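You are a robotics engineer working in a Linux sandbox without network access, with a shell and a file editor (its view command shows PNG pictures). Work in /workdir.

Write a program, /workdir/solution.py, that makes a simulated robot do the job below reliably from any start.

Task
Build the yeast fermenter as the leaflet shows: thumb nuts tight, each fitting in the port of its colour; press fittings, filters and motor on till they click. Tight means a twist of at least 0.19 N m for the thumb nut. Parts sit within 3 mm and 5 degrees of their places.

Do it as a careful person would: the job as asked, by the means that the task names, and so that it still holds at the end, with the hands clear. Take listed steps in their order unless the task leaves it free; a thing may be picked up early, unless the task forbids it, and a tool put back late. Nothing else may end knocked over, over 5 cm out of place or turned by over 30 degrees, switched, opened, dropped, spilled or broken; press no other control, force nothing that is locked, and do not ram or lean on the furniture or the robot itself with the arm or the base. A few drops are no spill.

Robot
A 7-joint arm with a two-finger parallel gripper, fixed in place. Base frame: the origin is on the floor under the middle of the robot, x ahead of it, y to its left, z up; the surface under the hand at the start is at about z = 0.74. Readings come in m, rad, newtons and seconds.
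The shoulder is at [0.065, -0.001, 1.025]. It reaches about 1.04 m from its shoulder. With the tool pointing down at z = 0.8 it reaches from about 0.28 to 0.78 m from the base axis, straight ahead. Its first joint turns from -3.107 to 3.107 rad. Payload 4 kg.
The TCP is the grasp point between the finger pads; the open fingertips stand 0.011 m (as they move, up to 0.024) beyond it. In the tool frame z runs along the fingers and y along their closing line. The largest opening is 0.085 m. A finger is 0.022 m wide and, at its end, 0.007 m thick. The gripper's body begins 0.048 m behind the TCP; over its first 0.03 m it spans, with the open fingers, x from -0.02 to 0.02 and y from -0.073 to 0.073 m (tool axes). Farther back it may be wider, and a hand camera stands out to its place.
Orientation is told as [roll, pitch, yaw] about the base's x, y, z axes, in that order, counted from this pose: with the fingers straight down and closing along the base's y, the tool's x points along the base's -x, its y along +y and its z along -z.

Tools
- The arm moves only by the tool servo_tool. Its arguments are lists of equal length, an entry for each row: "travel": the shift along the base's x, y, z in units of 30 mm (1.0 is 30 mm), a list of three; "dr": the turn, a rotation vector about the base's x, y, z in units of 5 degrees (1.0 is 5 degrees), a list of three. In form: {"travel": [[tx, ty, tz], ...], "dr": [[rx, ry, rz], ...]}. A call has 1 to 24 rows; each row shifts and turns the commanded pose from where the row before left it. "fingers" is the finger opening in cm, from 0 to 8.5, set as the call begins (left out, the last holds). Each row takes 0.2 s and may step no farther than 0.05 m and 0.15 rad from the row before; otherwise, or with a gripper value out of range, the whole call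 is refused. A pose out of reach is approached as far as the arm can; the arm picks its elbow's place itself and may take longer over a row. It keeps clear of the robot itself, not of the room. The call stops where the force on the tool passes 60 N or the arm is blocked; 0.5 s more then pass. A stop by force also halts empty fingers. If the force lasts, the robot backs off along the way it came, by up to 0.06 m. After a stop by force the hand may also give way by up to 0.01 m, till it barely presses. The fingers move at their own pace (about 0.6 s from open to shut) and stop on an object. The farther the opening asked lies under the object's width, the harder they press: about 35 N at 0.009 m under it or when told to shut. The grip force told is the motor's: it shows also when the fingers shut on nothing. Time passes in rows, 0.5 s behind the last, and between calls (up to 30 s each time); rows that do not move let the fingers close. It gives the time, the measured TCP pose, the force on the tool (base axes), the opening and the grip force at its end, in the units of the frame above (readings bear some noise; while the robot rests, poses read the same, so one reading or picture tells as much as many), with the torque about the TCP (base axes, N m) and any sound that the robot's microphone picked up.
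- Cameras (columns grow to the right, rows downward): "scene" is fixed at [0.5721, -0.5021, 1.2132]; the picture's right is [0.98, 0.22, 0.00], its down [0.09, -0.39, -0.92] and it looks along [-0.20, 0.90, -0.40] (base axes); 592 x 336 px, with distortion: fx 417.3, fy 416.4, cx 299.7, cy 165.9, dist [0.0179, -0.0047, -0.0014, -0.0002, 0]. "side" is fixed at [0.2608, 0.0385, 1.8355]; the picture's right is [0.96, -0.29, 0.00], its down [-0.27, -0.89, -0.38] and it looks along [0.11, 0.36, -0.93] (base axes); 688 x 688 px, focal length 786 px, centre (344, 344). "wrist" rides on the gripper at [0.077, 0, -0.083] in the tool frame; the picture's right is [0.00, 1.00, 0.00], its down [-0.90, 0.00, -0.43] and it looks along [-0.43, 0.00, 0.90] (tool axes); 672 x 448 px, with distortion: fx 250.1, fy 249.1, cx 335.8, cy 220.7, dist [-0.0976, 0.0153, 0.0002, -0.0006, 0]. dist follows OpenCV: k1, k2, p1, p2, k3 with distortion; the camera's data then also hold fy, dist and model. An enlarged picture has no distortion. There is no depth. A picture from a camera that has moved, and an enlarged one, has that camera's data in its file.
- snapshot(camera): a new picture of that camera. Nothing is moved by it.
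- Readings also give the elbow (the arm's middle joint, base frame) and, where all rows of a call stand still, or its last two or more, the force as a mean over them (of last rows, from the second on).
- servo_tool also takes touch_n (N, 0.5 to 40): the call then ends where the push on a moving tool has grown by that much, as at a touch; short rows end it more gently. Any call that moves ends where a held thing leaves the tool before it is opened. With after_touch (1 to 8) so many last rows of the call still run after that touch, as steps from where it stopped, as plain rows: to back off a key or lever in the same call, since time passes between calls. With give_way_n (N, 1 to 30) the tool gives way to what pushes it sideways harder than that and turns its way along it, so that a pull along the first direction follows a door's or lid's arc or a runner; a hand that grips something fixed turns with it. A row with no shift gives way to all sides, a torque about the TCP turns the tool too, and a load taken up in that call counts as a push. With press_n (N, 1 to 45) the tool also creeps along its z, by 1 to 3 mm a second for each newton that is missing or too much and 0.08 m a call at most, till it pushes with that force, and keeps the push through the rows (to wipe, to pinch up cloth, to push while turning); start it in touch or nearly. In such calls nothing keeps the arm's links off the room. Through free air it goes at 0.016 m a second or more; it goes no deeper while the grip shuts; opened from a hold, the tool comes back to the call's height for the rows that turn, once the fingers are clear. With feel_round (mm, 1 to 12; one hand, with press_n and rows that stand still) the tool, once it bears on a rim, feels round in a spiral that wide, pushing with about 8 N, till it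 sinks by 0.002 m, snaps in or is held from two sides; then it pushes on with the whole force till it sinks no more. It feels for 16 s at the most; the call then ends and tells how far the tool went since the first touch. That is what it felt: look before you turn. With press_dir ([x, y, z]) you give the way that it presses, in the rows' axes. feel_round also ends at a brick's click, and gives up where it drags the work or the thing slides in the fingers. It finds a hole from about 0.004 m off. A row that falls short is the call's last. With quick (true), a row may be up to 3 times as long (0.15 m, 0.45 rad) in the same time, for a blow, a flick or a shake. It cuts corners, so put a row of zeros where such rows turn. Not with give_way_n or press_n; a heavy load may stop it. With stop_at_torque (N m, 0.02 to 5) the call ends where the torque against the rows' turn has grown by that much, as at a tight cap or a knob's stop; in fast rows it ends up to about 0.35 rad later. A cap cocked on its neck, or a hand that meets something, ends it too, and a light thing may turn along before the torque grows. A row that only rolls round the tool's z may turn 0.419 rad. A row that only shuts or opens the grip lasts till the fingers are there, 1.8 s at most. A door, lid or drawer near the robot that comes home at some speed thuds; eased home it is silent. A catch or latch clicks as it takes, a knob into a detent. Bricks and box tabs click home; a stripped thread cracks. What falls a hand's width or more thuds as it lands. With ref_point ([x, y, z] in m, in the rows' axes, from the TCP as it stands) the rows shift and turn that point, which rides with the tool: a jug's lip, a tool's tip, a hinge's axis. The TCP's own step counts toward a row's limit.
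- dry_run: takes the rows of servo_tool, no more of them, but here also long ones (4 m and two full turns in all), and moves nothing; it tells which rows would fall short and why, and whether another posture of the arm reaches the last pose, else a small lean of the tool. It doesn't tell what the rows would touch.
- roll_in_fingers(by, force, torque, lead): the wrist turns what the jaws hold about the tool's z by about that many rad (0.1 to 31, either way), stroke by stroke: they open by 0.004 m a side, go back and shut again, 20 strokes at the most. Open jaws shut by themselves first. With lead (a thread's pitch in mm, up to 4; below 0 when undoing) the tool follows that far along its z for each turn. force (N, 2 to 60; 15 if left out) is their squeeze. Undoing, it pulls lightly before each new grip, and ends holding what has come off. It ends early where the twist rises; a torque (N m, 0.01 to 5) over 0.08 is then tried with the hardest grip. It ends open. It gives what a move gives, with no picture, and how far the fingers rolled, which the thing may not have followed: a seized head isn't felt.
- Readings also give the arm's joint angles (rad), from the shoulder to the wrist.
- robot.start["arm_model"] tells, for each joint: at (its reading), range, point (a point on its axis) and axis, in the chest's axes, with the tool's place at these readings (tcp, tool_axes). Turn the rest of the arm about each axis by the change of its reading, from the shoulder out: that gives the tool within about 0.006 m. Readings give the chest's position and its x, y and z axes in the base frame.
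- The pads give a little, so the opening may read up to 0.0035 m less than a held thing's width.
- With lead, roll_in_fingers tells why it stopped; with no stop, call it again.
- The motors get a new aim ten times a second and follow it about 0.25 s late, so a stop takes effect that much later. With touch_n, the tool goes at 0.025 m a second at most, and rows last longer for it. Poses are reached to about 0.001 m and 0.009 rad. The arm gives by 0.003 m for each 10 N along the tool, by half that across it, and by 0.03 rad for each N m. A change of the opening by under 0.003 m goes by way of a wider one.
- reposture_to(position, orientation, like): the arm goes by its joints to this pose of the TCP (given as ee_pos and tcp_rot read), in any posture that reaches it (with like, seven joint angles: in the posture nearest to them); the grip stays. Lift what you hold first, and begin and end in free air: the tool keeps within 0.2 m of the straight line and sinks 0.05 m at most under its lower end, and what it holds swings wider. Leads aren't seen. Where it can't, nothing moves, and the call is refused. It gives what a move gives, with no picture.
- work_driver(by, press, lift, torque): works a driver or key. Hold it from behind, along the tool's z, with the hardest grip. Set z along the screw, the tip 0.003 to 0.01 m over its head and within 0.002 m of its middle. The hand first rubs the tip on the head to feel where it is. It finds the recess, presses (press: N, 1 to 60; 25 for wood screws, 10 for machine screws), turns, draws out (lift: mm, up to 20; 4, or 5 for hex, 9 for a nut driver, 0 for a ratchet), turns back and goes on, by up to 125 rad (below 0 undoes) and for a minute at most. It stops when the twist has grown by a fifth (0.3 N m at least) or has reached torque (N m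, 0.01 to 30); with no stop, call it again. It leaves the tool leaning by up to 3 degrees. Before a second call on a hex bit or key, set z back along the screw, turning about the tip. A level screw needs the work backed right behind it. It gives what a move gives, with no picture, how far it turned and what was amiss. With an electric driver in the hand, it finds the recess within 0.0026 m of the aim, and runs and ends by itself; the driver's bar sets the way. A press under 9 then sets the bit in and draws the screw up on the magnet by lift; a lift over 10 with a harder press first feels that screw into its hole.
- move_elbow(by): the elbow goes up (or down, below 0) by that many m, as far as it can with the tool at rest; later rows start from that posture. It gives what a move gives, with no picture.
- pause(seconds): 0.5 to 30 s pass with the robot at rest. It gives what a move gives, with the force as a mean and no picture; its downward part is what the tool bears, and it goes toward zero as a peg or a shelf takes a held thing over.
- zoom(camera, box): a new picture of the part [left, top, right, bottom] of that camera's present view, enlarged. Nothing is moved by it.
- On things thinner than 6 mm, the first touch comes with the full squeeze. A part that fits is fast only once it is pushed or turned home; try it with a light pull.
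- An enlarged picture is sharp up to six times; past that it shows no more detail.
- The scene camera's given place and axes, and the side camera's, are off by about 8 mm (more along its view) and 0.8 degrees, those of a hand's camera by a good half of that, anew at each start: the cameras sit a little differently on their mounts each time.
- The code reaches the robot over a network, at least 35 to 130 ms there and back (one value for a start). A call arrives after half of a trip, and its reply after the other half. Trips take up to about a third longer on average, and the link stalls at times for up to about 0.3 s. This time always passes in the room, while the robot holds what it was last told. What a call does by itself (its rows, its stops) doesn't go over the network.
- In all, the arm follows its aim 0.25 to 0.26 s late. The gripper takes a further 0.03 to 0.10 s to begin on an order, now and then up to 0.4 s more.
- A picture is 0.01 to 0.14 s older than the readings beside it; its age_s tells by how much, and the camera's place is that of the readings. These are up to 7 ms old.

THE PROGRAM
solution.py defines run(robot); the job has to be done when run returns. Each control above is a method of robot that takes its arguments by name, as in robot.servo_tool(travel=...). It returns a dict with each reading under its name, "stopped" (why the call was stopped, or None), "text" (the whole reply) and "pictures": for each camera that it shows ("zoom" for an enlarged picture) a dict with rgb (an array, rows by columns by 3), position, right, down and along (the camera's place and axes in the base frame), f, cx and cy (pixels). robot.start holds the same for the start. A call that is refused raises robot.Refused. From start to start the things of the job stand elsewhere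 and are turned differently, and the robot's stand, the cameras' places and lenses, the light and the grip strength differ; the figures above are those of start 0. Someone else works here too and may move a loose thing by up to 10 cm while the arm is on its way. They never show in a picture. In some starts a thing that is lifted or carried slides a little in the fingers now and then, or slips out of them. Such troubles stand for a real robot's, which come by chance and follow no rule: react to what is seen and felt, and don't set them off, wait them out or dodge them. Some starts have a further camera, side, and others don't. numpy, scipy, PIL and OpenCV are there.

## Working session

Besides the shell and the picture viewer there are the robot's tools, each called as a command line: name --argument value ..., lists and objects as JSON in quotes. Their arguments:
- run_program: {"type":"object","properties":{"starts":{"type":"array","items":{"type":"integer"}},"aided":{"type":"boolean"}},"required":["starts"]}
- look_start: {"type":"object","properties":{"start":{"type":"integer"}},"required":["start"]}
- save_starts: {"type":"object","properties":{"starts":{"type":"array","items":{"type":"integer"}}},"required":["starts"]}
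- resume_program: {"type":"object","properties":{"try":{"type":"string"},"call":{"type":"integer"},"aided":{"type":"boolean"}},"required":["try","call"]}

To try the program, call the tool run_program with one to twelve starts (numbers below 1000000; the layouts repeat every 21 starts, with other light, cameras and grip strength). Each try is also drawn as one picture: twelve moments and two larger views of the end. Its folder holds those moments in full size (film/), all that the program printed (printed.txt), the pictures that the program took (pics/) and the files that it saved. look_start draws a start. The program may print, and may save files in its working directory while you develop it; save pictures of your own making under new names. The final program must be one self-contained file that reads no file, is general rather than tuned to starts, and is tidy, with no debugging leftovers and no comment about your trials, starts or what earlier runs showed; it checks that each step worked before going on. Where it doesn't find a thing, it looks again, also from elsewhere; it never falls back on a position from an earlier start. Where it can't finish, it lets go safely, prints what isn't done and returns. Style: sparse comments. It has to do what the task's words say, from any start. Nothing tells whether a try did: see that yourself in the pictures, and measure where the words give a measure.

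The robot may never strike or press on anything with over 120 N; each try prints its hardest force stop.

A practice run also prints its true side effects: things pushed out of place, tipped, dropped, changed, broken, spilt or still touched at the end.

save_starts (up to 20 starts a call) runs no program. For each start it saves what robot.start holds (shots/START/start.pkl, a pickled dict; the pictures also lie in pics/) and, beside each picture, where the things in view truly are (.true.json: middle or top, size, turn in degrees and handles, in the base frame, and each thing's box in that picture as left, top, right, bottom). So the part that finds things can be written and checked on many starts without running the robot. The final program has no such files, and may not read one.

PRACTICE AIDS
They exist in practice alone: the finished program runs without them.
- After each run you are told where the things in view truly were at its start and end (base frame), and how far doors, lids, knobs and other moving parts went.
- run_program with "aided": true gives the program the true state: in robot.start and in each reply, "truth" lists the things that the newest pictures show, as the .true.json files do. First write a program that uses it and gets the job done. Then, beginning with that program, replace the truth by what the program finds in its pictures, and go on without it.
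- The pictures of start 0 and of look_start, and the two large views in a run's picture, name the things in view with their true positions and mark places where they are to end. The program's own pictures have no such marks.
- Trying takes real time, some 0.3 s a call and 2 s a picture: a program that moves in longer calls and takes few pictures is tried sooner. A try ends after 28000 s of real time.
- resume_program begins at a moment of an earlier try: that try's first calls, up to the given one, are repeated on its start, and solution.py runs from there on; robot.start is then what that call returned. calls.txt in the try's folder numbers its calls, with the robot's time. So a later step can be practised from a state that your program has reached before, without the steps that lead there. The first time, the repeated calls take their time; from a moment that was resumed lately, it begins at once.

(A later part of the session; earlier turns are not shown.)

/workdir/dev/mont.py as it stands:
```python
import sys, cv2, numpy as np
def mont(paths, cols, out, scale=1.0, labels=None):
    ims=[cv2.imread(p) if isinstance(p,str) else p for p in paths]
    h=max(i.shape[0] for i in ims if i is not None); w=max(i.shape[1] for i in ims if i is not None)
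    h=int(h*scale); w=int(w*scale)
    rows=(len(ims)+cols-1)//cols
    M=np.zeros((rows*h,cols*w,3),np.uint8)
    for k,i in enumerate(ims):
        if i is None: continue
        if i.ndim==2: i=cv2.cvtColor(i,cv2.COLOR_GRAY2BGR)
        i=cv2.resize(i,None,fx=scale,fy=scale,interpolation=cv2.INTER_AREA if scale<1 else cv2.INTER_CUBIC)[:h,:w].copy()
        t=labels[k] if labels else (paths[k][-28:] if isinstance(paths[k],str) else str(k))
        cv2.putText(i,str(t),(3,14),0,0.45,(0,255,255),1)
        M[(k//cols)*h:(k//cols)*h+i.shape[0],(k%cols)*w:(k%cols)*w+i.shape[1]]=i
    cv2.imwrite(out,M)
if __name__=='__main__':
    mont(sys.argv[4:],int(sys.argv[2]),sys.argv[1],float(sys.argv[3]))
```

```bash
cd /workdir; sed -n 260,560p src/f_job.py; cat dev/hooks.py dev/build.py dev/exp5.py dev/ed.py dev/L.sh
```

```text
    def measure_base(self):
        base, views = self.base, []
        for roll in (-1.3, 0.0, 1.3):
            R = hand_axes(bearing(base.pose.p - SHOULDER) + np.pi + roll)
            self.travel(Pose(base.pose.p + R @ [-10, 0, 0] + 215 * UP, R), 85)
            views.append(self.arm.view_of(base.bounds(base.pose, 6)))
        changes = grid((4, 1), (4, 1), None, None, None, (0.06, 0.03))
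        turns = [Freedom(base.pose @ Pose(R=turn(yaw)), [3, 3, 0.3, 0, 0, 0.05]) for yaw in np.radians([0, 115, -115, 130, -130])]
        pose, share = max((fit(views, BASE, freedom, changes, tries=1) for freedom in turns), key=lambda found: found[1])
        if share < base.trust:
            raise Trouble("the base could not be measured")
        base.pose = Pose([*pose.p[:2], BENCH], pose.R)

    def measure(self, part, reach=9.0, rise=0.0):
        """The pose of a standing part that is near where it is thought to be, or None."""
        view = self.arm.view_of(part.bounds(part.pose, max(reach, rise) + 3, part.sunk))
        spread, hiding = [reach, reach, rise, 0, 0, 0.2 if part.period else 0], part.hiding(part.pose, part.sunk)
        changes = grid((reach, 1), (reach, 1), (rise, 1), None, None, (0.06, 0.03) if part.period else None)
        pose, share = fit([view], part.model, Freedom(part.pose, spread), changes, hiding=hiding)
        if part.model.lines:
            pose = Pose(pose.p, turn(self.facing(part, [view], pose.p)))
            pose, share = fit([view], part.model, Freedom(pose, spread), hiding=hiding)
        return pose if self.merit(part, [view], pose, share) > 0.9 else None

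    def search(self, part):
        """Finds a part that is not where it was: first near there, then all over the bench."""
        if part.pose:
            azimuth, radius = bearing(part.pose.p - SHOULDER), gap(part.pose.p, SHOULDER)
            ahead = np.clip(radius - 130, 400, 560)
            tilt = np.clip(np.degrees(np.arctan2(radius - ahead, 360)) + 6, -6, 36)
            views = [view for side in (-0.25, 0.25) for view in self.scan(azimuth + side, ahead, 370, tilt)]
            if self.find(part, Map(views, part.pose.p, 150 + part.model.radius, self.gains)):
                return
        for shift in (0.0, 0.2):
            if self.find(part, self.chart(self.survey(shift))):
                return
        raise Trouble(f"the {part.name} is nowhere to be seen")


# ---------------------------------------------------------------- the job

STACK_TOP, NUT_SEAT, NUT_TORQUE = 164.5, 153.5, 0.26
ROUND_ABOUT = np.concatenate([np.zeros((2, 3)), polar(1.2, np.radians([0, 120, 240])), polar(2.0, np.radians([60, 180, 300]))])


class Job(Bench):
    def plan_grip(self, part, tilts=(0, 5, -5, 10, -10, 18, -18, 26, 34, 42)):
        yaws = np.arange(24) * np.pi / 12
        if part.model is IMPELLER:
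            yaws = part.pose.yaw + np.pi / 2 + np.arange(6) * np.pi / 3
        elif part.model is PLATE:
            yaws = part.pose.yaw + np.arange(6) * np.pi / 3
        elif part.model is CAGE:
            yaws = part.pose.yaw + np.add.outer(np.arange(4) * np.pi / 2, np.radians([28, 45, 62])).ravel()
        candidates = [(part.grip(yaw, tilt, side), (200 if part.model is NUT else 80) * abs(tilt))
                      for tilt in np.radians(tilts) for yaw in yaws for side in ((1, -1) if part.off else (1,))]
        return self.choose(candidates, part.opening, part, max(part.sunk + 12, part.above_tips + 30))

    def reach_for(self, part):
        """Brings the open fingers round the part."""
        for _ in range(4):
            if part.pose is None:
                self.search(part)
            self.travel(self.plan_grip(part).raised(part.above_tips + 30), part.opening)
            pose = self.measure(part)
            if pose:
                break
            self.search(part)
        else:
            raise Trouble(f"the {part.name} could not be measured")
        part.pose = pose
        self.enclose(part, self.plan_grip(part))

    def enclose(self, part, grip):
        self.travel(grip.raised(part.above_tips + 4), part.opening)
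        if self.arm.descend(part.above_tips + 4, 8):
            raise Trouble(f"the fingers met something on their way to the {part.name}")

    def holding(self):
        width = self.held.width
        return max(width - 5.0, 0.7) < self.arm.opening < width + 2.5

    def check_hold(self):
        if not self.holding():
            raise Trouble(f"the {self.held.name} has left the fingers")

    def pick(self, part):
        arm = self.arm
        self.reach_for(part)
        arm.fingers(0)
        self.held, self.in_hand = part, arm.hand.inv() @ part.pose
        self.in_hand.p[1] = np.sign(self.in_hand.p[1]) * part.off
        if not self.holding():
            self.held = None
            arm.fingers(part.opening)
            raise Trouble(f"the fingers missed the {part.name}")
        if arm.line(arm.aim.raised(part.sunk + 15), step=20):
            raise Trouble(f"the {part.name} could not be lifted")
        self.check_hold()

    @property
    def carried(self):
        return self.arm.hand @ self.in_hand

    def measure_held(self):
        self.check_hold()
        part, view = self.held, self.arm.view_of(self.held.bounds(self.carried, 9))
        pose, closing = view.hand @ self.in_hand, view.hand.R[:, 1]
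        axes = np.column_stack([np.cross(closing, UP), closing, UP])
        pivot = view.hand([0, 0, fingertips(part.width) - part.pad])
        freedom = Freedom(pose, [0.5, 0.4, 4, 0.03 if part.off else 0.004, 0.03, 0.05 if part.period or part.off else 0], axes, pivot)
        found, share = fit([view], part.model, freedom, grid((2, 1), None, (10, 1), None, (0.1, 0.02), None))
        if share < 0.7 * part.trust:
            raise Trouble(f"the {part.name} is not in the fingers as it should be")
        self.in_hand = view.hand.inv() @ found

    def hand_for(self, pose):
        return pose @ self.in_hand.inv()

    def bring(self, seat, clear, stop=0.0):
        """Holds the part `clear` over its seat; gives the seat, turned as suits the hand."""
        part = self.held
        step = part.period if part.model in (PLATE, CAGE) else np.pi / 12
        seats = [seat @ Pose([0, 0, stop], turn(yaw)) for yaw in np.arange(0, 2 * np.pi - 0.01, step)]
        hand = self.choose([(self.hand_for(s), 0) for s in seats], part.opening, lift=clear - stop)
        seat = (hand @ self.in_hand).raised(-stop)
        self.travel(self.hand_for(seat.raised(clear)))
        self.measure_held()
        return seat if part.period else Pose(seat.p, seat.R @ turn(wrap(self.carried.yaw - seat.yaw)))

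    def height_over(self, seat):
        return self.carried.p[2] - seat.p[2]

    def insert(self, seat, gate, to, arrived):
        """Lowers the part toward `to`, through a narrow place at `gate`; both are heights over the seat.

        Where the part is stopped before it has arrived, it is measured anew and tried a little to the side.
        """
        part, arm = self.held, self.arm
        arm.heard = ""
        for offset in ROUND_ABOUT:
            arm.settle_at(self.hand_for(seat.shifted(offset).raised(gate + 2.5)), 0.7 if part.off or part.model in (PLATE, MOTOR) else 1.2)
            self.check_hold()
            arm.descend(self.height_over(seat) - to, 5 if part.off else 10)
            self.check_hold()
            if arrived():
                return
            arm.line(arm.aim.raised(gate + 8 - self.height_over(seat)), step=20, rest=3)
            self.measure_held()
        raise Trouble(f"the {part.name} does not go down")

    def let_go(self, seat, sunk=0.0):
        part = self.held
        self.arm.fingers(part.opening)
        self.held, part.pose, part.sunk, part.placed = None, seat, sunk, True
        self.arm.line(self.arm.aim.raised(part.above_tips + 30), step=25, rest=3)

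    def check_seated(self, part):
        pose = self.measure(part, 3.0, 7.0)
        if pose is None:
            raise Trouble(f"the {part.name} is not seen in its place")
        if pose.p[2] - part.pose.p[2] > 4.5:
            part.pose = pose
            raise Trouble(f"the {part.name} sits too high")

    def stack(self, part, guide, height, gate, stop):
        """Sets the part over the guide's middle; the fingers can follow it down to `stop` over its seat."""
        seat = Pose([*self.parts[guide].pose.p[:2], BENCH + height], self.base.pose.R)
        seat = self.bring(seat, max(gate, 30) + 14 if part.model is SHAFT else STACK_TOP + 14 - height, stop)
        self.insert(seat, gate, stop or -4, lambda: self.height_over(seat) < stop + 4)
        self.let_go(seat)
        self.check_seated(part)
        if part.model in (GLASS, CAGE):
            self.glass.pose = self.measure(self.glass, 3.0) or self.glass.pose

    def resists_pull(self):
        return self.arm.follow([self.arm.aim.raised(k / 2) for k in range(1, 13)], touch_n=3)

    def start_nut(self, part, stud):
        seat = self.bring(self.base.pose @ Pose(stud + NUT_SEAT * UP), 22)
        self.insert(seat, 8, 0, self.resists_pull)
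        self.let_go(seat.raised(5.5))
        self.check_seated(part)

    def screw(self, part, by):
        """Turns a nut down its stud; gives how far it went before it came tight, or None."""
        arm, rolled = self.arm, 0.0
        self.enclose(part, self.plan_grip(part, (0,)))
        tight = False
        while rolled < by - 1 and not tight:
            reply = arm.call("roll_in_fingers", by=min(by - rolled, 31.0), force=15, torque=NUT_TORQUE, lead=1.0)
            arm.aim = arm.hand
            rolled += max(abs(reply["fingers rolled"]), 0.2)
            tight = "torque asked" in (reply["stopped"] or "")
        self.held = part
        self.let_go(Pose([*part.pose.p[:2], max(part.pose.p[2] - rolled / (2 * np.pi), BENCH + NUT_SEAT)]))
        self.check_seated(part)
        return rolled if tight else None

    def tighten_nuts(self):
        """Runs all nuts down, then tightens them in turn till none moves any more."""
        nuts, firm = [part for part in self.parts.values() if part.model is NUT], 0
        for nut in nuts[::-1]:
            self.screw(nut, 28)
        for nut in nuts * 4:
            rolled = self.screw(nut, 15)
            firm = 0 if rolled is None else firm + 1 if rolled < 1.5 else 1
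            if firm == 3:
                return
        raise Trouble("the nuts do not come tight")

    def press_on(self, part, seat, gate, sunk):
        arm = self.arm
        seat = self.bring(seat, gate + 14)
        self.insert(seat, gate, -4, lambda: "snap" in arm.heard or self.height_over(seat) < 6)
        for force in (12, 20, 26):
            if "snap" not in arm.heard:
                arm.follow([arm.aim] * 4, press_n=force, press_dir=[0, 0, -1])
        if "snap" not in arm.heard:
            raise Trouble(f"the {part.name} does not click")
        self.let_go(seat, sunk)
        self.check_seated(part)

    def recover(self, part):
        """Draws the hand back after a step that failed."""
        arm = self.arm
        if self.held and not self.holding():
            self.held = None
        arm.line(arm.aim.raised(50), step=20)

    def install(self, name, step, *where):
        part = self.parts[name]
        for attempts_left in range(4, -1, -1):
            try:
                if self.held is not part:
                    self.pick(part)
                return step(part, *where)
            except Trouble:
                if not attempts_left:
                    raise
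                self.recover(part)

    def measure_plate(self):
        plate, views = self.plate, []
        for roll in (-0.9, 0.9):
            R = hand_axes(bearing(plate.pose.p - SHOULDER) + np.pi + roll)
            self.travel(Pose(plate.pose.p + 100 * UP, R), 60)
            views.append(self.arm.view_of(plate.bounds(plate.pose, 6)))
        nuts = [(part.model, part.pose) for part in self.parts.values() if part.model is NUT]
        pose, share = fit(views, PLATE, Freedom(plate.pose, [1, 1, 1, 0.01, 0.01, 0.02]), hiding=nuts)
        if share > plate.trust:
            plate.pose = pose

    def fitting(self, name, colour, stem):
        self.install(name, self.press_on, self.plate.pose @ Pose(PORTS[colour] - stem * UP), stem, stem)

    def filter_on(self, name, fitting):
        below = self.parts[fitting]
        self.install(name, self.press_on, below.pose @ Pose((below.model.height - 10) * UP), 10, 0)

    def steps(self):
        yield "finding the parts", self.take_stock
        for name, *where in (("shaft", "base", 29.5, 28, 0), ("lower impeller", "base", 63.5, 101, 38),
                             ("spacer", "base", 77.5, 87, 23), ("upper impeller", "base", 105.5, 59, 0),
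                             ("glass", "base", 22.3, 8, 0), ("cage", "glass", 30, 112, 28),
                             ("gasket", "glass", 133.3, 9, 0), ("head plate", "base", 145, 19.5, 0)):
            yield name, partial(self.install, name, self.stack, *where)
        for number, stud in enumerate(STUDS, 1):
            yield f"nut {number}", partial(self.install, f"nut {number}", self.start_nut, stud)
        yield "tightening the nuts", self.tighten_nuts
        yield "measuring the head plate", self.measure_plate
        for name, colour, stem in (("yellow probe", "yellow", 100), ("green probe", "green", 100), ("red probe", "red", 100),
                                   ("plug", "white", 22), ("condenser", "orange", 22), ("sparger", "blue", 110)):
            yield name, partial(self.fitting, name, colour, stem)
        for name, fitting in (("orange filter", "condenser"), ("blue filter", "sparger")):
            yield name, partial(self.filter_on, name, fitting)
        yield "motor", lambda: self.install("motor", self.press_on, self.plate.pose @ Pose(15.2 * UP), 14, 0)


def run(robot):
    job = Job(robot)
    steps = list(job.steps())
    for done, (_, step) in enumerate(steps):
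        try:
            step()
        except Trouble as trouble:
            print(f"Stopped: {trouble}. Not done: {', '.join(name for name, _ in steps[done:])}.")
            break
    else:
        print("The fermenter is built.")




# ---- dev hooks
import pickle, time, re, os, traceback
np.set_printoptions(precision=2, suppress=True, linewidth=200)
COUNT = [0]
FITS = []
T0 = time.time()
TRUTH = {}
JOB = [None]
LOG = open('log.txt', 'w', buffering=1)
def log(*a): print(*a, file=LOG)


class Spy:
    def __init__(self, robot):
        self._r = robot; self.start = robot.start; self.Refused = robot.Refused

    def __getattr__(self, name):
        def f(**k):
            try: r = getattr(self._r, name)(**k)
            except self.Refused as e:
                COUNT[0] += 1; log(f'  #{COUNT[0]} REFUSED {name} {e}'); raise
            COUNT[0] += 1
            if r.get('truth') is not None: TRUTH[COUNT[0]] = r['truth']
            if name not in ('zoom', 'snapshot'):
                known = ('time_s','ee_pos','tcp_rot','force','mean force','ft_torque','grip_width','finger_force','joint angles','elbow','joints allow','chest')
                extra = [l for l in r['text'].split('\n') if l and not l.startswith(known)]
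                o = {a: (round(b, 2) if isinstance(b, float) else b) for a, b in k.items() if a not in ('travel', 'dr', 'position', 'orientation', 'like') and b is not None}
                log(f"  #{COUNT[0]} t={r['time_s']:.0f}/{time.time()-T0:.0f} {name[:5]}{len(k.get('travel',[]))} {o or ''} p={np.round(np.array(r['ee_pos'])*1000,1).tolist()} F={r.get('mean force',r['force'])} T={r['ft_torque']} w={r['grip_width']*1000:.1f}/{r['finger_force']:.0f} j3,7={r['joint angles'][2]:.1f},{r['joint angles'][6]:.1f}", (r['stopped'] or '')[:90], [e[:300] for e in extra if not e.startswith('stopped in row')] or '')
            return r
        return f


def overlay(v, model, pose, hiding=()):
    im = (255*(v.rgb/255.)**0.8).astype(np.uint8)[...,::-1].copy(); P, T = v.outline(model, pose, hiding)
    if len(P):
        sc = v.scale(pose(P.mean(0))); px, n, w = v.snap(pose(P), T@pose.R.T, max(1.2, 0.3*sc)); uv = v.project(pose(P))
        ok = (abs(((uv-px)*n).sum(1)) < 0.9*max(1, 0.3*sc)) & (w > 0.4)
        for u, o in zip(uv, ok): cv2.circle(im, tuple(np.round(u*16).astype(int)), 12, (255,255,0) if o else (255,0,255), -1, cv2.LINE_AA, 4)
    return im


def mname(model):
    return next((k for k, v in globals().items() if v is model and k.isupper()), 'X')


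_fit, _vinit = fit, View.__init__
def _vi(self, picture, hand, mount, opening):
    _vinit(self, picture, hand, mount, opening); self.call = COUNT[0]
    with open('views.pkl', 'ab') as f:
        pickle.dump((COUNT[0], {k: (cv2.imencode('.png', v)[1] if k == 'rgb' else v) for k, v in picture.items()}, hand.p, hand.R, opening, mount.p, mount.R), f)
View.__init__ = _vi
QUIET = [0]
TN = dict(SHAFT='shaft', IMPELLER='impeller', SPACER='spacer', GLASS='glass', CAGE='cage', GASKET='gasket', PLATE='plate', NUT='nut', PROBE='probe', THIN_PROBE='probe', SPARGER='sparger', CONDENSER='condenser', PLUG='plug', FILTER='filter', MOTOR='motor', BASE='base')


def true_off(model, pose, call):
    c = pose([0, 11.3 if model is PLATE else 0, model.height / 2])
    ts = [t for t in TRUTH.get(call, []) if TN.get(mname(model), '?') in t['name']]
    if not ts: return ''
    t = min(ts, key=lambda t: np.linalg.norm(np.array(t['centre']) * 1000 - c))
    return f"err={c - np.array(t['centre']) * 1000} ttilt={t['tilt']}"


def fit(views, model, freedom, changes=None, blur=0.6, hiding=(), *a, **k):
    pose, share = _fit(views, model, freedom, changes, blur, hiding, *a, **k)
    if QUIET[0]: return pose, share
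    P = lambda p: (p.p, p.R)
    who = traceback.extract_stack()[-2].name
    FITS.append(dict(model=mname(model), who=who, views=[(v.call, P(v.hand), P(v.camera), v.opening) for v in views], pose=P(pose), share=share,
                     start=P(freedom.pose), spread=freedom.spread, axes=freedom.axes, pivot=freedom.pivot, hiding=[(mname(m), P(p)) for m, p in hiding], truth=TRUTH.get(views[-1].call)))
    log(f'  fit@{views[-1].call} {who} {mname(model)} {share:.2f} at={pose.p} d={freedom.axes.T @ (pose.p - freedom.pose.p)} r={np.degrees(freedom.axes.T @ twist(pose.R @ freedom.pose.R.T))}', true_off(model, pose, views[-1].call))
    cv2.imwrite(f'fit_{views[-1].call:03d}_{mname(model)}.jpg', overlay(views[-1], model, pose, hiding))
    pickle.dump(FITS, open('fits.pkl', 'wb'))
    return pose, share


def traced(cls, name, quiet=False, show=lambda self, a, r: r):
    old = getattr(cls, name)
    def new(self, *a, **k):
        QUIET[0] += quiet
        try: r = old(self, *a, **k)
        finally: QUIET[0] -= quiet
        log(f' {name}', *[x.name for x in a if isinstance(x, Part)], show(self, a, r))
        return r
    setattr(cls, name, new)
traced(Bench, 'find', True, lambda s, a, r: (r, a[0].pose and (a[0].pose.p, round(np.degrees(wrap(a[0].pose.yaw))))))
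traced(Bench, 'examine', False, lambda s, a, r: f'{r[0]:.2f} {a[2]}')
traced(Bench, 'calibrate', True, lambda s, a, r: (r, (CAMERA.inv() @ s.arm.mount).p))
traced(Bench, 'choose', False, lambda s, a, r: f'roll={wrist_roll(r):.1f} tilt={180-np.degrees(r.lean):.0f} room={clearance(r(hand_cloud(a[1])), s.obstacles(a[2] if len(a) > 2 else None)):.1f} reach={reach_margin(r):.0f}')
traced(Job, 'insert', False, lambda s, a, r: f'{s.height_over(a[0]):.1f} miss={(s.carried.p - a[0].p)[:2]} lean={np.degrees(s.carried.lean):.1f}')
traced(Job, 'screw')
_desc = Arm.descend
def _d(self, *a):
    r = _desc(self, *a)
    return r
_tinit = Trouble.__init__
def _ti(self, *a): _tinit(self, *a); log('TROUBLE', *a); TROUBLES.append(f'#{COUNT[0]} {str(a[0])[:70]}')
Trouble.__init__ = _ti
TROUBLES = []


def freeze(x):
    if isinstance(x, Pose): return ('POSE', x.p, x.R)
    if isinstance(x, dict): return {k: freeze(v) for k, v in x.items()}
    return x
def thaw(x):
    if isinstance(x, tuple) and len(x) == 3 and isinstance(x[0], str) and x[0] == 'POSE': return Pose(x[1], x[2])
    if isinstance(x, dict): return {k: thaw(v) for k, v in x.items()}
    return x


def checkpoint(job, tag):
    s = dict(count=COUNT[0], tag=tag, job={k: v for k, v in job.__dict__.items() if k not in ('arm', 'parts', 'held', 'base', 'plate', 'glass')}, held=job.held and job.held.name,
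             parts={n: {k: v for k, v in p.__dict__.items() if k in ('pose', 'placed', 'sunk', 'home')} for n, p in job.parts.items()},
             arm={k: v for k, v in job.arm.__dict__.items() if k in ('aim', 'mount')}, reply={k: v for k, v in job.arm.reply.items() if k != 'pictures'})
    pickle.dump(freeze(s), open(f'ck_{COUNT[0]}.pkl', 'wb'))
    log(f'== {COUNT[0]} {tag}')


def restore(robot, path):
    s = thaw(pickle.load(open(path, 'rb')))
    robot.start = dict(s['reply'], pictures=pickle.load(open('/workdir/shots/0/start.pkl', 'rb'))['pictures'])
    job = Job(robot); job.__dict__.update(s['job']); job.arm.__dict__.update(s['arm']); COUNT[0] = s['count']
    for n, p in s['parts'].items(): job.parts[n].__dict__.update(p)
    job.held = job.parts[s['held']] if s['held'] else None
    return job, s['tag']


def dev_run(robot, skip=(), until=None):
    pickle.dump(robot.start.get('truth'), open('truth.pkl', 'wb'))
    robot = Spy(robot)
    job, tag = restore(robot, RESUME) if RESUME else (Job(robot), None)
    name = None
    try:
        for name, step in job.steps():
            if tag and name != tag: continue
            tag = None
            if name.startswith(skip): continue
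            checkpoint(job, name)
            step()
            if name == until: break
        end = 'END'
    except Trouble as e:
        end = f'GAVE UP at {name}'
    except Exception:
        log(traceback.format_exc()); end = f'CRASH at {name} ' + traceback.format_exc()[-200:]
    pickle.dump(TRUTH, open('truths.pkl', 'wb'))
    log(end); print(end, f'{time.time()-T0:.0f}s cpu {time.process_time():.0f}', TROUBLES[:5])
import sys,glob
# build.py final | build.py EXPFILE [RESUME_CK]
src=''.join(open(f).read() for f in sorted(glob.glob('/workdir/src/*.py')))
if sys.argv[1]!='final':
    src+=open('/workdir/dev/hooks.py').read()+f"RESUME = {repr(sys.argv[2]) if len(sys.argv)>2 else None}\n"+open(sys.argv[1]).read()
open('/workdir/solution.py','w').write(src.rstrip()+'\n'); compile(src,'s','exec')
def run(robot):
    dev_run(robot, skip=('tight',))
def edit(p,*pairs):
    s=open('/workdir/'+p).read()
    for a,b in zip(pairs[::2],pairs[1::2]):
        assert s.count(a)==1,(s.count(a),a)
        s=s.replace(a,b)
    open('/workdir/'+p,'w').write(s)
#!/bin/bash
# L.sh RUN FROM TO : log lines between two call numbers
awk -v a=$2 -v b=$3 '{ if (match($0,/#[0-9]+ /)) n=substr($0,RSTART+1,RLENGTH-2)+0; if (n>=a && n<=b) print }' /workdir/runs/$1/log.txt | grep -v "examine" | sed -e 's/stopped in row \([0-9]*\): the force on the tool changed by as much.*commanded pos/TOUCH\1/' -e 's/ t=[0-9]*\/[0-9]*//' -e "s/[{}']//g" -e 's/, /,/g' | cut -c1-${4:-190}
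```

View /workdir/start0/pics/000_scene.png

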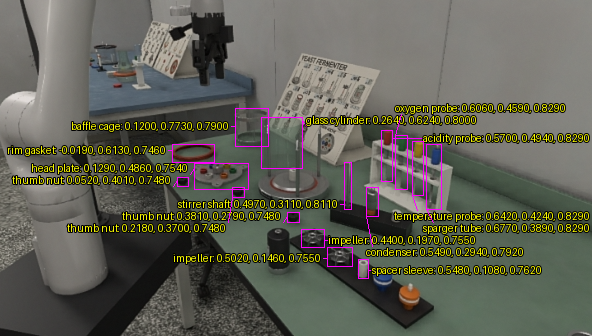

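```bash
cd /workdir; ls runs/018_start5 | grep -v -e '^fit_' -e '^ck_' ; cat dev/slips.py; python3 dev/slips.py 018; cat dev/data.py; nproc; free -g
```

```text
calls.txt
film
film.png
fits.pkl
log.txt
pics
printed.txt
solution.py
truth.pkl
truths.pkl
views.pkl
import sys,re,glob,pickle,numpy as np
for d in sorted(glob.glob(f'/workdir/runs/{sys.argv[1]}_*')):
    L=open(d+'/log.txt').read().split('\n'); step=None
    for i,l in enumerate(L):
        if l.startswith('=='): step=l[3:]
        if 'held thing left' in l and l.startswith('  #'):
            calls=[x for x in L[max(0,i-8):i+1] if x.startswith('  #')]
            print(d.split('/')[-1],step)
            for x in calls[-3:]: print('   ',re.sub(r' T=\[.*?\]| j3,7=\S+','',x)[:int(sys.argv[2]) if len(sys.argv)>2 else 250])
018_start1 145 gasket
      #150 t=323/666 servo1 {'fingers': 0.0} p=[301.2, 486.2, 767.4] F=[-0.21, -0.13, -0.18] w=10.1/42  
      #151 t=324/667 servo1  p=[302.3, 486.3, 781.3] F=[-0.2, 0.1, -0.9] w=10.1/42  
      #152 t=326/672 servo24  p=[328.3, 445.1, 952.8] F=[2.8, -1.0, 0.0] w=0.1/34 stopped in row 10: the held thing left the tool; the commanded pose is now the measured on 
018_start11 172 head plate
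      #177 t=360/793 servo1 {'fingers': 0.0} p=[216.2, 441.4, 774.5] F=[-0.48, 0.08, 0.27] w=28.7/21  
      #178 t=361/796 servo1  p=[216.0, 441.0, 789.7] F=[-1.3, -1.1, -3.9] w=27.7/22  
      #179 t=364/800 servo19  p=[255.5, 432.7, 958.0] F=[6.1, -2.3, 0.7] w=0.0/18 stopped in row 9: the held thing left the tool; the commanded pose is now the measured one ['heard: thud']
018_start11 172 head plate
      #185 t=375/815 servo1 {'fingers': 0.0} p=[218.6, 442.2, 774.8] F=[0.04, 0.46, 0.68] w=29.0/22  
      #186 t=376/817 servo1  p=[217.6, 443.4, 792.9] F=[0.6, 1.4, 1.9] w=9.3/3  
      #187 t=377/819 servo3  p=[219.1, 444.3, 808.3] F=[0.5, 1.5, 1.5] w=0.0/17 stopped in row 3: the held thing left the tool; the commanded pose is now the measured one 
018_start14 75 spacer
      #80 t=176/453 servo1 {'fingers': 0.0} p=[397.0, -364.3, 775.5] F=[-0.35, -0.02, -0.02] w=15.7/42  
      #81 t=177/454 servo1  p=[397.7, -364.8, 790.7] F=[0.1, -0.1, -0.1] w=15.7/42  
      #82 t=181/460 servo23  p=[438.2, -212.6, 948.9] F=[1.1, 2.1, -0.9] w=0.0/34 stopped in row 13: the held thing left the tool; the commanded pose is now the measured on ['heard: thud, thud']
018_start3 120 cage
      #125 t=274/618 servo1 {'fingers': 0.0} p=[18.6, 677.5, 849.9] F=[0.23, -0.15, 0.05] w=1.1/33  
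      #126 t=275/620 servo1  p=[18.4, 677.1, 864.2] F=[-0.3, 1.0, -1.7] w=1.1/33  
      #127 t=278/626 servo24  p=[61.7, 651.3, 1033.5] F=[2.6, -0.7, -0.2] w=0.0/32 stopped in row 10: the held thing left the tool; the commanded pose is now the measured on 
018_start7 458 blue filter
      #463 t=866/1642 servo1 {'fingers': 0.0} p=[-17.0, -553.3, 783.0] F=[0.16, -0.16, -0.01] w=29.8/29  
      #464 t=867/1643 servo1  p=[-17.3, -553.5, 799.1] F=[0.5, -0.1, 0.6] w=29.8/29  
      #465 t=872/1650 servo24  p=[237.9, -414.1, 1049.5] F=[4.7, 2.1, 0.1] w=0.1/17 stopped in row 19: the held thing left the tool; the commanded pose is now the measured on ['heard: thud, thud']
018_start9 151 gasket
      #156 t=319/671 servo1 {'fingers': 0.0} p=[293.5, 468.6, 766.7] F=[0.32, 0.07, -0.05] w=8.9/42  
      #157 t=320/672 servo1  p=[293.0, 468.7, 782.2] F=[-0.2, -0.6, 0.1] w=8.9/42  
      #158 t=323/677 servo24  p=[314.0, 436.0, 950.2] F=[3.6, -1.1, 0.5] w=0.0/34 stopped in row 9: the held thing left the tool; the commanded pose is now the measured one 
018_start9 211 head plate
      #216 t=408/825 servo1 {'fingers': 0.0} p=[391.7, 257.7, 775.6] F=[0.49, -0.77, 0.69] w=28.6/42  
      #217 t=409/826 servo1  p=[391.0, 258.1, 789.5] F=[0.3, -0.3, -3.7] w=28.1/42  
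      #218 t=412/830 servo19  p=[390.4, 258.2, 944.6] F=[0.0, 0.7, 0.5] w=0.0/33 stopped in row 7: the held thing left the tool; the commanded pose is now the measured one 
import pickle, glob, sys, time, os
exec(''.join(open(f).read() for f in sorted(glob.glob('/workdir/src/*.py'))))
np.set_printoptions(precision=2, suppress=True, linewidth=200)
def records(path):
    out = []
    with open(path + '/views.pkl', 'rb') as f:
        while True:
            try: out.append(pickle.load(f))
            except EOFError: return out
def mkview(r, mount=None):
    c, pic, p, R, op, mp, mR = r
    pic = dict(pic, rgb=cv2.imdecode(pic['rgb'], 1))
    v = View(pic, Pose(p, R), mount or Pose(mp, mR), op); v.call = c; v.rgb = pic['rgb']
    return v
def overlay(v, model, pose, hiding=(), im=None):
    if im is None: im = (255*(v.rgb/255.)**0.8).astype(np.uint8)[...,::-1].copy()
    P, T = v.outline(model, pose, hiding)
    if len(P):
        sc = v.scale(pose(P.mean(0))); px, n, w = v.snap(pose(P), T@pose.R.T, max(1.2, 0.3*sc)); uv = v.project(pose(P))
        ok = (abs(((uv-px)*n).sum(1)) < 0.9*max(1, 0.3*sc)) & (w > 0.4)
        for u, o in zip(uv, ok): cv2.circle(im, tuple(np.round(u*16).astype(int)), 10, (255,255,0) if o else (255,0,255), -1, cv2.LINE_AA, 4)
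    return im
sys.path.insert(0, '/workdir/dev')
from mont import mont
S11 = [1,3,5,7,8,10,11,14,15,16,19,20]
def load11(s):
    r=records(f'runs/011_start{s}'); tr=pickle.load(open(f'runs/011_start{s}/truth.pkl','rb'))
    m=Pose(*pickle.load(open('dev/M11.pkl','rb'))[s])
    return r,tr,m
2
               total        used        free      shared  buff/cache   available
Mem:               3           0           3           0           0           3
Swap:              0           0           0
```

```bash
cd /workdir; for s in 1 3 5 7 9 11 13 14; do echo "-- $s"; cat runs/018_start$s/printed.txt | cut -c1-500; done; grep -n "==" runs/018_start5/log.txt
```

```text
-- 1
END 1387s cpu 134 ['#152 the arm stopped on its way: stopped in row 10: the held thing left the', '#182 the fingers met something on their way to the head plate']
-- 3
GAVE UP at cage 1185s cpu 211 ['#127 the arm stopped on its way: stopped in row 10: the held thing left the', '#196 the cage could not be measured', '#251 the cage could not be measured', '#304 the cage could not be measured', '#343 the fingers missed the cage']
-- 5
GAVE UP at plug 1619s cpu 143 ['#183 the gasket does not go down', '#222 the gasket does not go down', '#297 the head plate does not go down', '#335 the head plate does not go down', '#377 the head plate does not go down']
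-- 7
GAVE UP at blue filter 2133s cpu 187 ['#200 the head plate does not go down', '#241 the head plate does not go down', '#279 the head plate does not go down', '#465 the arm stopped on its way: stopped in row 19: the held thing left the', '#524 the blue filter is nowhere to be seen']
-- 9
GAVE UP at head plate 1327s cpu 131 ['#158 the arm stopped on its way: stopped in row 9: the held thing left the ', '#218 the arm stopped on its way: stopped in row 7: the held thing left the ', '#273 the head plate does not go down', '#320 the head plate does not go down', '#363 the head plate does not go down']
-- 11
END 1742s cpu 164 ['#179 the arm stopped on its way: stopped in row 9: the held thing left the ', '#186 the head plate has left the fingers', '#240 the head plate does not go down', '#276 the head plate does not go down']
-- 13
END 1480s cpu 125 []
-- 14
GAVE UP at spacer 826s cpu 126 ['#82 the arm stopped on its way: stopped in row 13: the held thing left the', '#151 the spacer could not be measured', '#192 the spacer could not be measured', '#227 the spacer could not be measured', '#260 the spacer could not be measured']
1:== 0 finding the parts
85:== 48 shaft
103:== 61 lower impeller
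124:== 75 spacer
143:== 89 upper impeller
164:== 103 glass
184:== 118 cage
208:== 135 gasket
332:== 250 head plate
479:== 386 nut 1
498:== 400 nut 2
517:== 414 nut 3
536:== 428 measuring the head plate
540:== 432 yellow probe
558:== 445 green probe
577:== 459 red probe
596:== 473 plug
```

```bash
cd /workdir; dev/L.sh 018_start5 118 170 210
```

```text
  #119 servo16 fingers: 2.1 p=[596.0,220.3,893.2] F=[0.0,-0.12,-0.1] T=[0.0,0.0,-0.04] w=20.7/0 j3,7=-0.0,-0.0  
  fit@120 measure CAGE 0.70 at=[578.6  269.12 740.  ] d=[0.17 0.36 0.  ] r=[0.  0.  1.1] err=[-0.4   0.12  0.  ] ttilt=0
  fit@120 measure CAGE 0.70 at=[578.6  269.12 740.  ] d=[0. 0. 0.] r=[0.   0.   0.24] err=[-0.4   0.12  0.  ] ttilt=0
 choose cage roll=-0.0 tilt=0 room=30.0 reach=131
  #121 servo7 fingers: 2.1 p=[598.0,220.8,867.6] F=[-0.02,-0.13,-0.1] T=[0.0,0.0,-0.06] w=20.7/0 j3,7=-0.0,-0.0  
  #122 servo9 touch_n: 8 p=[597.1,220.3,850.3] F=[-0.7,-0.1,0.6] T=[-0.04,-0.01,-0.03] w=20.7/0 j3,7=-0.0,-0.0  
  #123 servo1 fingers: 0.0 p=[597.6,220.1,850.8] F=[0.3,-0.22,-0.12] T=[0.03,-0.03,-0.02] w=1.3/30 j3,7=-0.0,-0.0  
  #124 servo1  p=[599.0,220.5,865.2] F=[-0.5,0.6,-1.0] T=[-0.03,-0.03,0.01] w=1.3/30 j3,7=-0.0,-0.0  
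 choose roll=1.1 tilt=0 room=23.8 reach=195
  #125 servo22  p=[538.5,-127.9,1028.5] F=[0.2,0.07,-0.97] T=[-0.04,-0.02,-0.01] w=1.3/30 j3,7=-0.1,1.0  
  fit@126 measure_held CAGE 0.59 at=[502.14 -93.   916.68] d=[ 1.51  2.22 -0.94] r=[ 1.08 -0.09 -0.23] err=[-0.56  0.74 -0.33] ttilt=1
  #127 servo12 touch_n: 8 p=[537.7,-127.7,1008.9] F=[0.4,-0.3,-0.2] T=[-0.03,-0.03,-0.01] w=1.3/30 j3,7=-0.1,1.0  
  #128 servo3  p=[539.3,-125.5,994.3] F=[0.32,-0.27,-1.56] T=[-0.03,-0.06,-0.01] w=1.3/30 j3,7=-0.1,1.0  
  #129 servo3  p=[538.9,-126.5,994.7] F=[-0.03,0.02,-1.13] T=[-0.06,-0.01,-0.02] w=1.3/30 j3,7=-0.1,1.0  
  #130 servo3  p=[538.4,-127.9,994.9] F=[-0.08,0.06,-0.94] T=[-0.06,-0.05,0.04] w=1.3/30 j3,7=-0.1,1.0  
  #131 servo14 touch_n: 5 p=[538.2,-129.6,908.8] F=[-0.4,0.4,-0.2] T=[0.01,0.0,-0.03] w=1.3/30 j3,7=-0.1,1.0  
 insert 28.0 miss=[-0.25 -1.96] lean=0.3
  #132 servo1 fingers: 2.1 p=[538.2,-129.6,909.0] F=[-0.1,0.0,-0.21] T=[-0.02,-0.01,-0.01] w=21.0/0 j3,7=-0.1,1.0  
  #133 servo5  p=[537.1,-128.7,952.7] F=[-0.36,0.21,0.37] T=[0.0,0.01,-0.02] w=21.0/0 j3,7=-0.1,1.0  
  fit@134 measure CAGE 0.56 at=[499.67 -91.31 769.62] d=[-1.05 -0.41 -0.38] r=[-0.    0.   -1.19] err=[-0.33 -0.31 -0.38] ttilt=0
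  fit@134 measure CAGE 0.54 at=[499.85 -91.28 769.81] d=[0.19 0.03 0.19] r=[ 0.    0.   -0.61] err=[-0.15 -0.28 -0.19] ttilt=0
  fit@135 measure GLASS 0.67 at=[500.48 -90.73 762.3 ] d=[-0.24  0.16  0.  ] r=[0. 0. 0.] err=[0.48 0.27 0.3 ] ttilt=0
== 135 gasket
 choose gasket roll=-0.1 tilt=0 room=30.0 reach=223
  #136 servo22 fingers: 2.75 p=[353.3,375.9,805.6] F=[0.14,-0.16,-0.23] T=[-0.02,0.0,-0.01] w=27.9/0 j3,7=-0.2,-0.3  
  fit@137 measure GASKET 0.77 at=[395.36 331.5  740.  ] d=[ 0.34 -0.51  0.  ] r=[0. 0. 0.] err=[ 0.36 -0.5   0.  ] ttilt=0
 choose gasket roll=-0.1 tilt=0 room=30.0 reach=223
  #138 servo7 fingers: 2.75 p=[353.7,374.9,779.5] F=[-0.02,0.24,0.06] T=[0.0,0.01,-0.02] w=27.9/0 j3,7=-0.2,-0.3  
  #139 servo12 touch_n: 8 p=[352.5,374.7,765.8] F=[-0.1,0.9,-0.4] T=[0.0,0.02,-0.01] w=27.9/0 j3,7=-0.2,-0.3  
  #140 servo1 fingers: 0.0 p=[352.6,374.8,766.0] F=[-0.03,0.08,0.04] T=[0.0,0.01,0.04] w=8.4/37 j3,7=-0.2,-0.3  
  #141 servo1  p=[352.9,374.9,781.6] F=[0.4,0.0,-1.0] T=[0.03,0.05,0.02] w=8.4/37 j3,7=-0.2,-0.3  
 choose roll=0.1 tilt=0 room=17.5 reach=218
  #142 servo24  p=[500.7,-31.8,944.2] F=[-0.12,0.35,-0.35] T=[0.05,-0.01,-0.01] w=8.4/37 j3,7=0.1,0.1  
  fit@143 measure_held GASKET 0.70 at=[500.06 -91.91 918.9 ] d=[0.92 0.22 0.86] r=[ 0.61 -0.67 -0.75] err=[ 0.09 -0.86 -0.1 ] ttilt=1
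  #144 servo12 touch_n: 8 p=[500.5,-29.9,926.2] F=[-0.1,-0.1,0.1] T=[0.02,-0.01,-0.01] w=8.4/37 j3,7=0.1,0.1  
  #145 servo3  p=[500.4,-30.2,910.8] F=[-0.08,0.19,-0.82] T=[0.02,-0.01,0.0] w=8.4/36 j3,7=0.0,0.1  
  #146 servo3  p=[501.8,-31.2,909.8] F=[0.1,0.06,-0.24] T=[-0.01,0.02,-0.03] w=8.4/37 j3,7=0.0,0.1  
  #147 servo12 touch_n: 5 p=[502.0,-30.1,906.4] F=[-0.7,-0.1,1.3] T=[-0.01,0.06,0.01] w=8.4/37 j3,7=0.0,0.1 TOUCH6 
  #148 servo4  p=[502.8,-30.6,917.3] F=[-0.26,0.44,0.04] T=[0.0,0.01,0.0] w=8.4/36 j3,7=0.0,0.1  
  fit@149 measure_held GASKET 0.73 at=[502.31 -90.55 891.87] d=[-0.02  0.03  0.33] r=[ 0.8   0.17 -0.  ] err=[ 0.29 -0.46 -0.13] ttilt=1
  #150 servo3  p=[502.7,-31.5,912.0] F=[0.05,0.22,-0.55] T=[0.02,-0.03,-0.01] w=8.4/37 j3,7=0.0,0.1  
  #151 servo3  p=[501.5,-30.7,911.4] F=[-0.29,-0.11,-0.07] T=[0.02,0.04,0.01] w=8.4/37 j3,7=0.0,0.1  
  #152 servo12 touch_n: 5 p=[500.9,-31.4,906.0] F=[-0.8,0.2,-0.2] T=[0.03,0.02,0.0] w=8.4/37 j3,7=0.0,0.2 TOUCH7 
  #153 servo4  p=[499.7,-31.0,916.4] F=[-0.08,-0.15,-0.13] T=[0.02,-0.02,-0.01] w=8.4/36 j3,7=0.0,0.1  
  fit@154 measure_held GASKET 0.73 at=[499.33 -90.54 890.14] d=[-0.02  0.03  0.19] r=[ 0.08 -0.09  0.03] err=[ 0.3  -0.55  0.14] ttilt=1
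  #155 servo3  p=[501.5,-30.7,910.5] F=[0.3,-0.05,-0.41] T=[0.02,0.0,0.01] w=8.4/37 j3,7=0.0,0.1  
  #156 servo3  p=[501.4,-30.8,910.3] F=[0.08,0.01,-0.12] T=[0.01,-0.01,0.02] w=8.4/36 j3,7=0.0,0.1  
  #157 servo3  p=[502.7,-30.4,911.3] F=[0.13,-0.02,-0.63] T=[0.01,0.01,-0.02] w=8.4/37 j3,7=0.0,0.1  
  #158 servo3  p=[502.1,-31.3,911.1] F=[0.03,0.1,-0.24] T=[0.0,-0.02,-0.02] w=8.4/37 j3,7=0.0,0.1  
  #159 servo12 touch_n: 5 p=[502.3,-32.5,905.7] F=[-0.1,0.2,-0.2] T=[-0.03,0.0,-0.01] w=8.4/37 j3,7=0.0,0.2 TOUCH7 
  #160 servo4  p=[502.6,-31.1,916.7] F=[0.14,-0.01,-0.09] T=[0.03,0.01,0.03] w=8.4/36 j3,7=0.0,0.1  
  fit@161 measure_held GASKET 0.73 at=[502.14 -90.79 891.84] d=[0.1  0.11 1.39] r=[ 1.23 -0.86 -0.04] err=[ 0.2  -0.67 -0.16] ttilt=1
  #162 servo3  p=[500.2,-30.1,911.7] F=[0.08,-0.23,-0.8] T=[0.02,0.03,0.01] w=8.4/37 j3,7=0.0,0.2  
  #163 servo12 touch_n: 5 p=[500.7,-30.3,906.8] F=[-0.1,-0.4,-0.1] T=[0.02,-0.03,0.01] w=8.4/37 j3,7=0.0,0.2 TOUCH6 
  #164 servo4  p=[500.7,-29.4,914.9] F=[0.01,-0.06,-0.43] T=[0.05,0.0,-0.01] w=8.4/37 j3,7=0.0,0.2  
  fit@165 measure_held GASKET 0.75 at=[500.52 -88.75 889.2 ] d=[0.01 0.02 0.04] r=[-0.04 -0.17  0.01] err=[-0.47 -0.72 -0.8 ] ttilt=0
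  #166 servo3  p=[499.4,-31.3,910.2] F=[-0.27,-0.17,-0.55] T=[0.0,0.0,0.0] w=8.4/37 j3,7=0.0,0.2  
  #167 servo3  p=[499.9,-32.9,910.3] F=[-0.06,-0.28,-0.21] T=[-0.01,0.01,-0.01] w=8.4/37 j3,7=0.0,0.2  
  #168 servo12 touch_n: 5 p=[501.1,-32.5,903.9] F=[0.1,-0.1,-0.3] T=[-0.01,0.06,0.03] w=8.4/37 j3,7=0.0,0.2 TOUCH9 
  #169 servo4  p=[500.8,-32.7,915.9] F=[0.01,-0.27,0.07] T=[0.05,0.01,-0.02] w=8.4/37 j3,7=0.0,0.2  
  fit@170 measure_held GASKET 0.71 at=[500.34 -91.89 889.92] d=[-0.05  0.03  0.16] r=[-0.14 -0.06  0.05] err=[ 0.32 -0.92 -0.08] ttilt=1
```

```bash
cd /workdir; dev/L.sh 018_start5 473 515 210
```

```text
  #474 servo17 fingers: 3.0 p=[511.1,-405.1,841.0] F=[0.06,-0.21,-0.03] T=[-0.02,0.03,0.02] w=29.3/0 j3,7=0.3,0.1  
  fit@475 measure PLUG 0.82 at=[ 511.92 -408.7   740.  ] d=[ 1.02 -1.51  0.  ] r=[0. 0. 0.] 
 choose plug roll=-0.1 tilt=10 room=7.0 reach=170
  #476 servo9 fingers: 3.0 p=[508.1,-405.5,815.7] F=[-0.19,0.09,-0.17] T=[0.01,0.0,-0.03] w=29.9/0 j3,7=0.2,0.1  
  #477 servo12 touch_n: 8 p=[509.9,-406.2,796.8] F=[-0.7,0.7,0.4] T=[0.01,0.03,0.01] w=29.9/0 j3,7=0.2,0.1 stopped in row 12: the force on the tool changed by as much as was asked; the commanded po 
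TROUBLE the fingers met something on their way to the plug
  #478 servo3  p=[509.2,-406.4,847.8] F=[-0.7,-1.1,0.4] T=[-0.02,0.04,-0.02] w=29.5/0 j3,7=0.3,0.1  
 choose plug roll=-0.1 tilt=10 room=7.0 reach=170
  #479 servo9 fingers: 3.0 p=[510.0,-407.9,839.3] F=[0.15,-0.08,-0.13] T=[-0.03,0.01,0.02] w=29.5/0 j3,7=0.2,0.1  
  fit@480 measure PLUG 0.80 at=[ 511.83 -408.36  740.  ] d=[-0.1   0.34  0.  ] r=[0. 0. 0.] 
 choose plug roll=-0.1 tilt=10 room=6.9 reach=170
  #481 servo7 fingers: 3.0 p=[510.1,-406.6,812.6] F=[-0.04,-0.06,-0.42] T=[0.0,0.0,-0.02] w=30.1/0 j3,7=0.2,0.1  
  #482 servo12 touch_n: 8 p=[511.0,-407.6,797.1] F=[-0.1,0.4,1.1] T=[0.03,0.03,0.0] w=29.6/0 j3,7=0.2,0.1 stopped in row 12: the force on the tool changed by as much as was asked; the commanded po 
TROUBLE the fingers met something on their way to the plug
  #483 servo3  p=[512.1,-407.6,848.9] F=[-0.2,-0.2,1.1] T=[-0.05,-0.02,-0.01] w=29.8/0 j3,7=0.2,0.1  
 choose plug roll=-0.1 tilt=10 room=6.9 reach=170
  #484 servo9 fingers: 3.0 p=[510.3,-405.8,841.6] F=[0.26,0.01,-0.02] T=[-0.02,0.0,0.0] w=29.6/0 j3,7=0.2,0.1  
  fit@485 measure PLUG 0.76 at=[ 511.75 -408.25  740.  ] d=[-0.08  0.11  0.  ] r=[0. 0. 0.] 
 choose plug roll=-0.1 tilt=10 room=6.9 reach=170
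  #486 servo7 fingers: 3.0 p=[508.2,-404.0,814.0] F=[0.32,-0.45,-0.08] T=[-0.01,0.0,0.0] w=30.2/0 j3,7=0.2,0.1  
  #487 servo12 touch_n: 8 p=[509.6,-405.7,797.1] F=[-0.5,1.2,0.9] T=[-0.02,0.01,0.01] w=29.9/0 j3,7=0.2,0.1 stopped in row 12: the force on the tool changed by as much as was asked; the commanded po 
TROUBLE the fingers met something on their way to the plug
  #488 servo3  p=[509.7,-404.7,845.4] F=[1.2,-0.8,0.1] T=[-0.02,0.02,-0.01] w=30.2/0 j3,7=0.2,0.1  
 choose plug roll=-0.1 tilt=10 room=6.9 reach=170
  #489 servo9 fingers: 3.0 p=[510.0,-407.1,839.0] F=[0.25,0.04,0.01] T=[0.0,-0.02,-0.05] w=29.6/0 j3,7=0.2,0.1  
  fit@490 measure PLUG 0.76 at=[ 511.83 -408.23  740.  ] d=[0.09 0.02 0.  ] r=[0. 0. 0.] 
 choose plug roll=-0.1 tilt=10 room=6.9 reach=170
  #491 servo7 fingers: 3.0 p=[509.8,-407.1,813.1] F=[-0.04,-0.01,-0.25] T=[-0.01,-0.01,-0.02] w=29.6/0 j3,7=0.2,0.1  
  #492 servo12 touch_n: 8 p=[509.5,-407.8,797.2] F=[-0.1,0.7,1.6] T=[0.02,0.04,0.02] w=29.6/0 j3,7=0.2,0.1 stopped in row 12: the force on the tool changed by as much as was asked; the commanded po 
TROUBLE the fingers met something on their way to the plug
  #493 servo3  p=[511.0,-407.8,847.0] F=[-0.8,0.0,-0.3] T=[-0.02,-0.02,0.01] w=30.0/0 j3,7=0.2,0.1  
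 choose plug roll=-0.1 tilt=10 room=6.9 reach=170
  #494 servo9 fingers: 3.0 p=[510.2,-406.0,838.1] F=[0.08,0.24,-0.21] T=[0.02,0.0,0.02] w=29.5/0 j3,7=0.2,0.1  
  fit@495 measure PLUG 0.74 at=[ 511.57 -408.35  740.  ] d=[-0.26 -0.12  0.  ] r=[0. 0. 0.] 
 choose plug roll=-0.1 tilt=10 room=7.1 reach=170
  #496 servo7 fingers: 3.0 p=[509.5,-405.8,812.4] F=[0.07,-0.03,-0.28] T=[-0.05,0.02,0.03] w=29.9/0 j3,7=0.2,0.1  
  #497 servo12 touch_n: 8 p=[510.6,-405.5,797.1] F=[-0.6,1.0,0.9] T=[0.0,-0.01,-0.03] w=29.9/0 j3,7=0.2,0.1 stopped in row 12: the force on the tool changed by as much as was asked; the commanded po 
TROUBLE the fingers met something on their way to the plug
GAVE UP at plug
```

```bash
cd /workdir; cat dev/mont.py; ls runs/018_start5/film; python3 - <<'E'
import cv2,numpy as np
ims=[cv2.imread(f'runs/018_start5/{n}.jpg') for n in ('fit_475_PLUG','fit_495_PLUG','fit_143_GASKET','fit_161_GASKET')]
cv2.imwrite('pics/m.png',np.vstack([np.hstack(ims[:2]),np.hstack(ims[2:])]))
E
```

```text
import sys, cv2, numpy as np
def mont(paths, cols, out, scale=1.0, labels=None):
    ims=[cv2.imread(p) if isinstance(p,str) else p for p in paths]
    h=max(i.shape[0] for i in ims if i is not None); w=max(i.shape[1] for i in ims if i is not None)
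    h=int(h*scale); w=int(w*scale)
    rows=(len(ims)+cols-1)//cols
    M=np.zeros((rows*h,cols*w,3),np.uint8)
    for k,i in enumerate(ims):
        if i is None: continue
        if i.ndim==2: i=cv2.cvtColor(i,cv2.COLOR_GRAY2BGR)
        i=cv2.resize(i,None,fx=scale,fy=scale,interpolation=cv2.INTER_AREA if scale<1 else cv2.INTER_CUBIC)[:h,:w].copy()
        t=labels[k] if labels else (paths[k][-28:] if isinstance(paths[k],str) else str(k))
        cv2.putText(i,str(t),(3,14),0,0.45,(0,255,255),1)
        M[(k//cols)*h:(k//cols)*h+i.shape[0],(k%cols)*w:(k%cols)*w+i.shape[1]]=i
    cv2.imwrite(out,M)
if __name__=='__main__':
    mont(sys.argv[4:],int(sys.argv[2]),sys.argv[1],float(sys.argv[3]))
00_0s.png
01_27s.png
02_56s.png
03_127s.png
04_162s.png
05_204s.png
06_262s.png
07_328s.png
08_409s.png
09_562s.png
10_696s.png
11_833s.png
```

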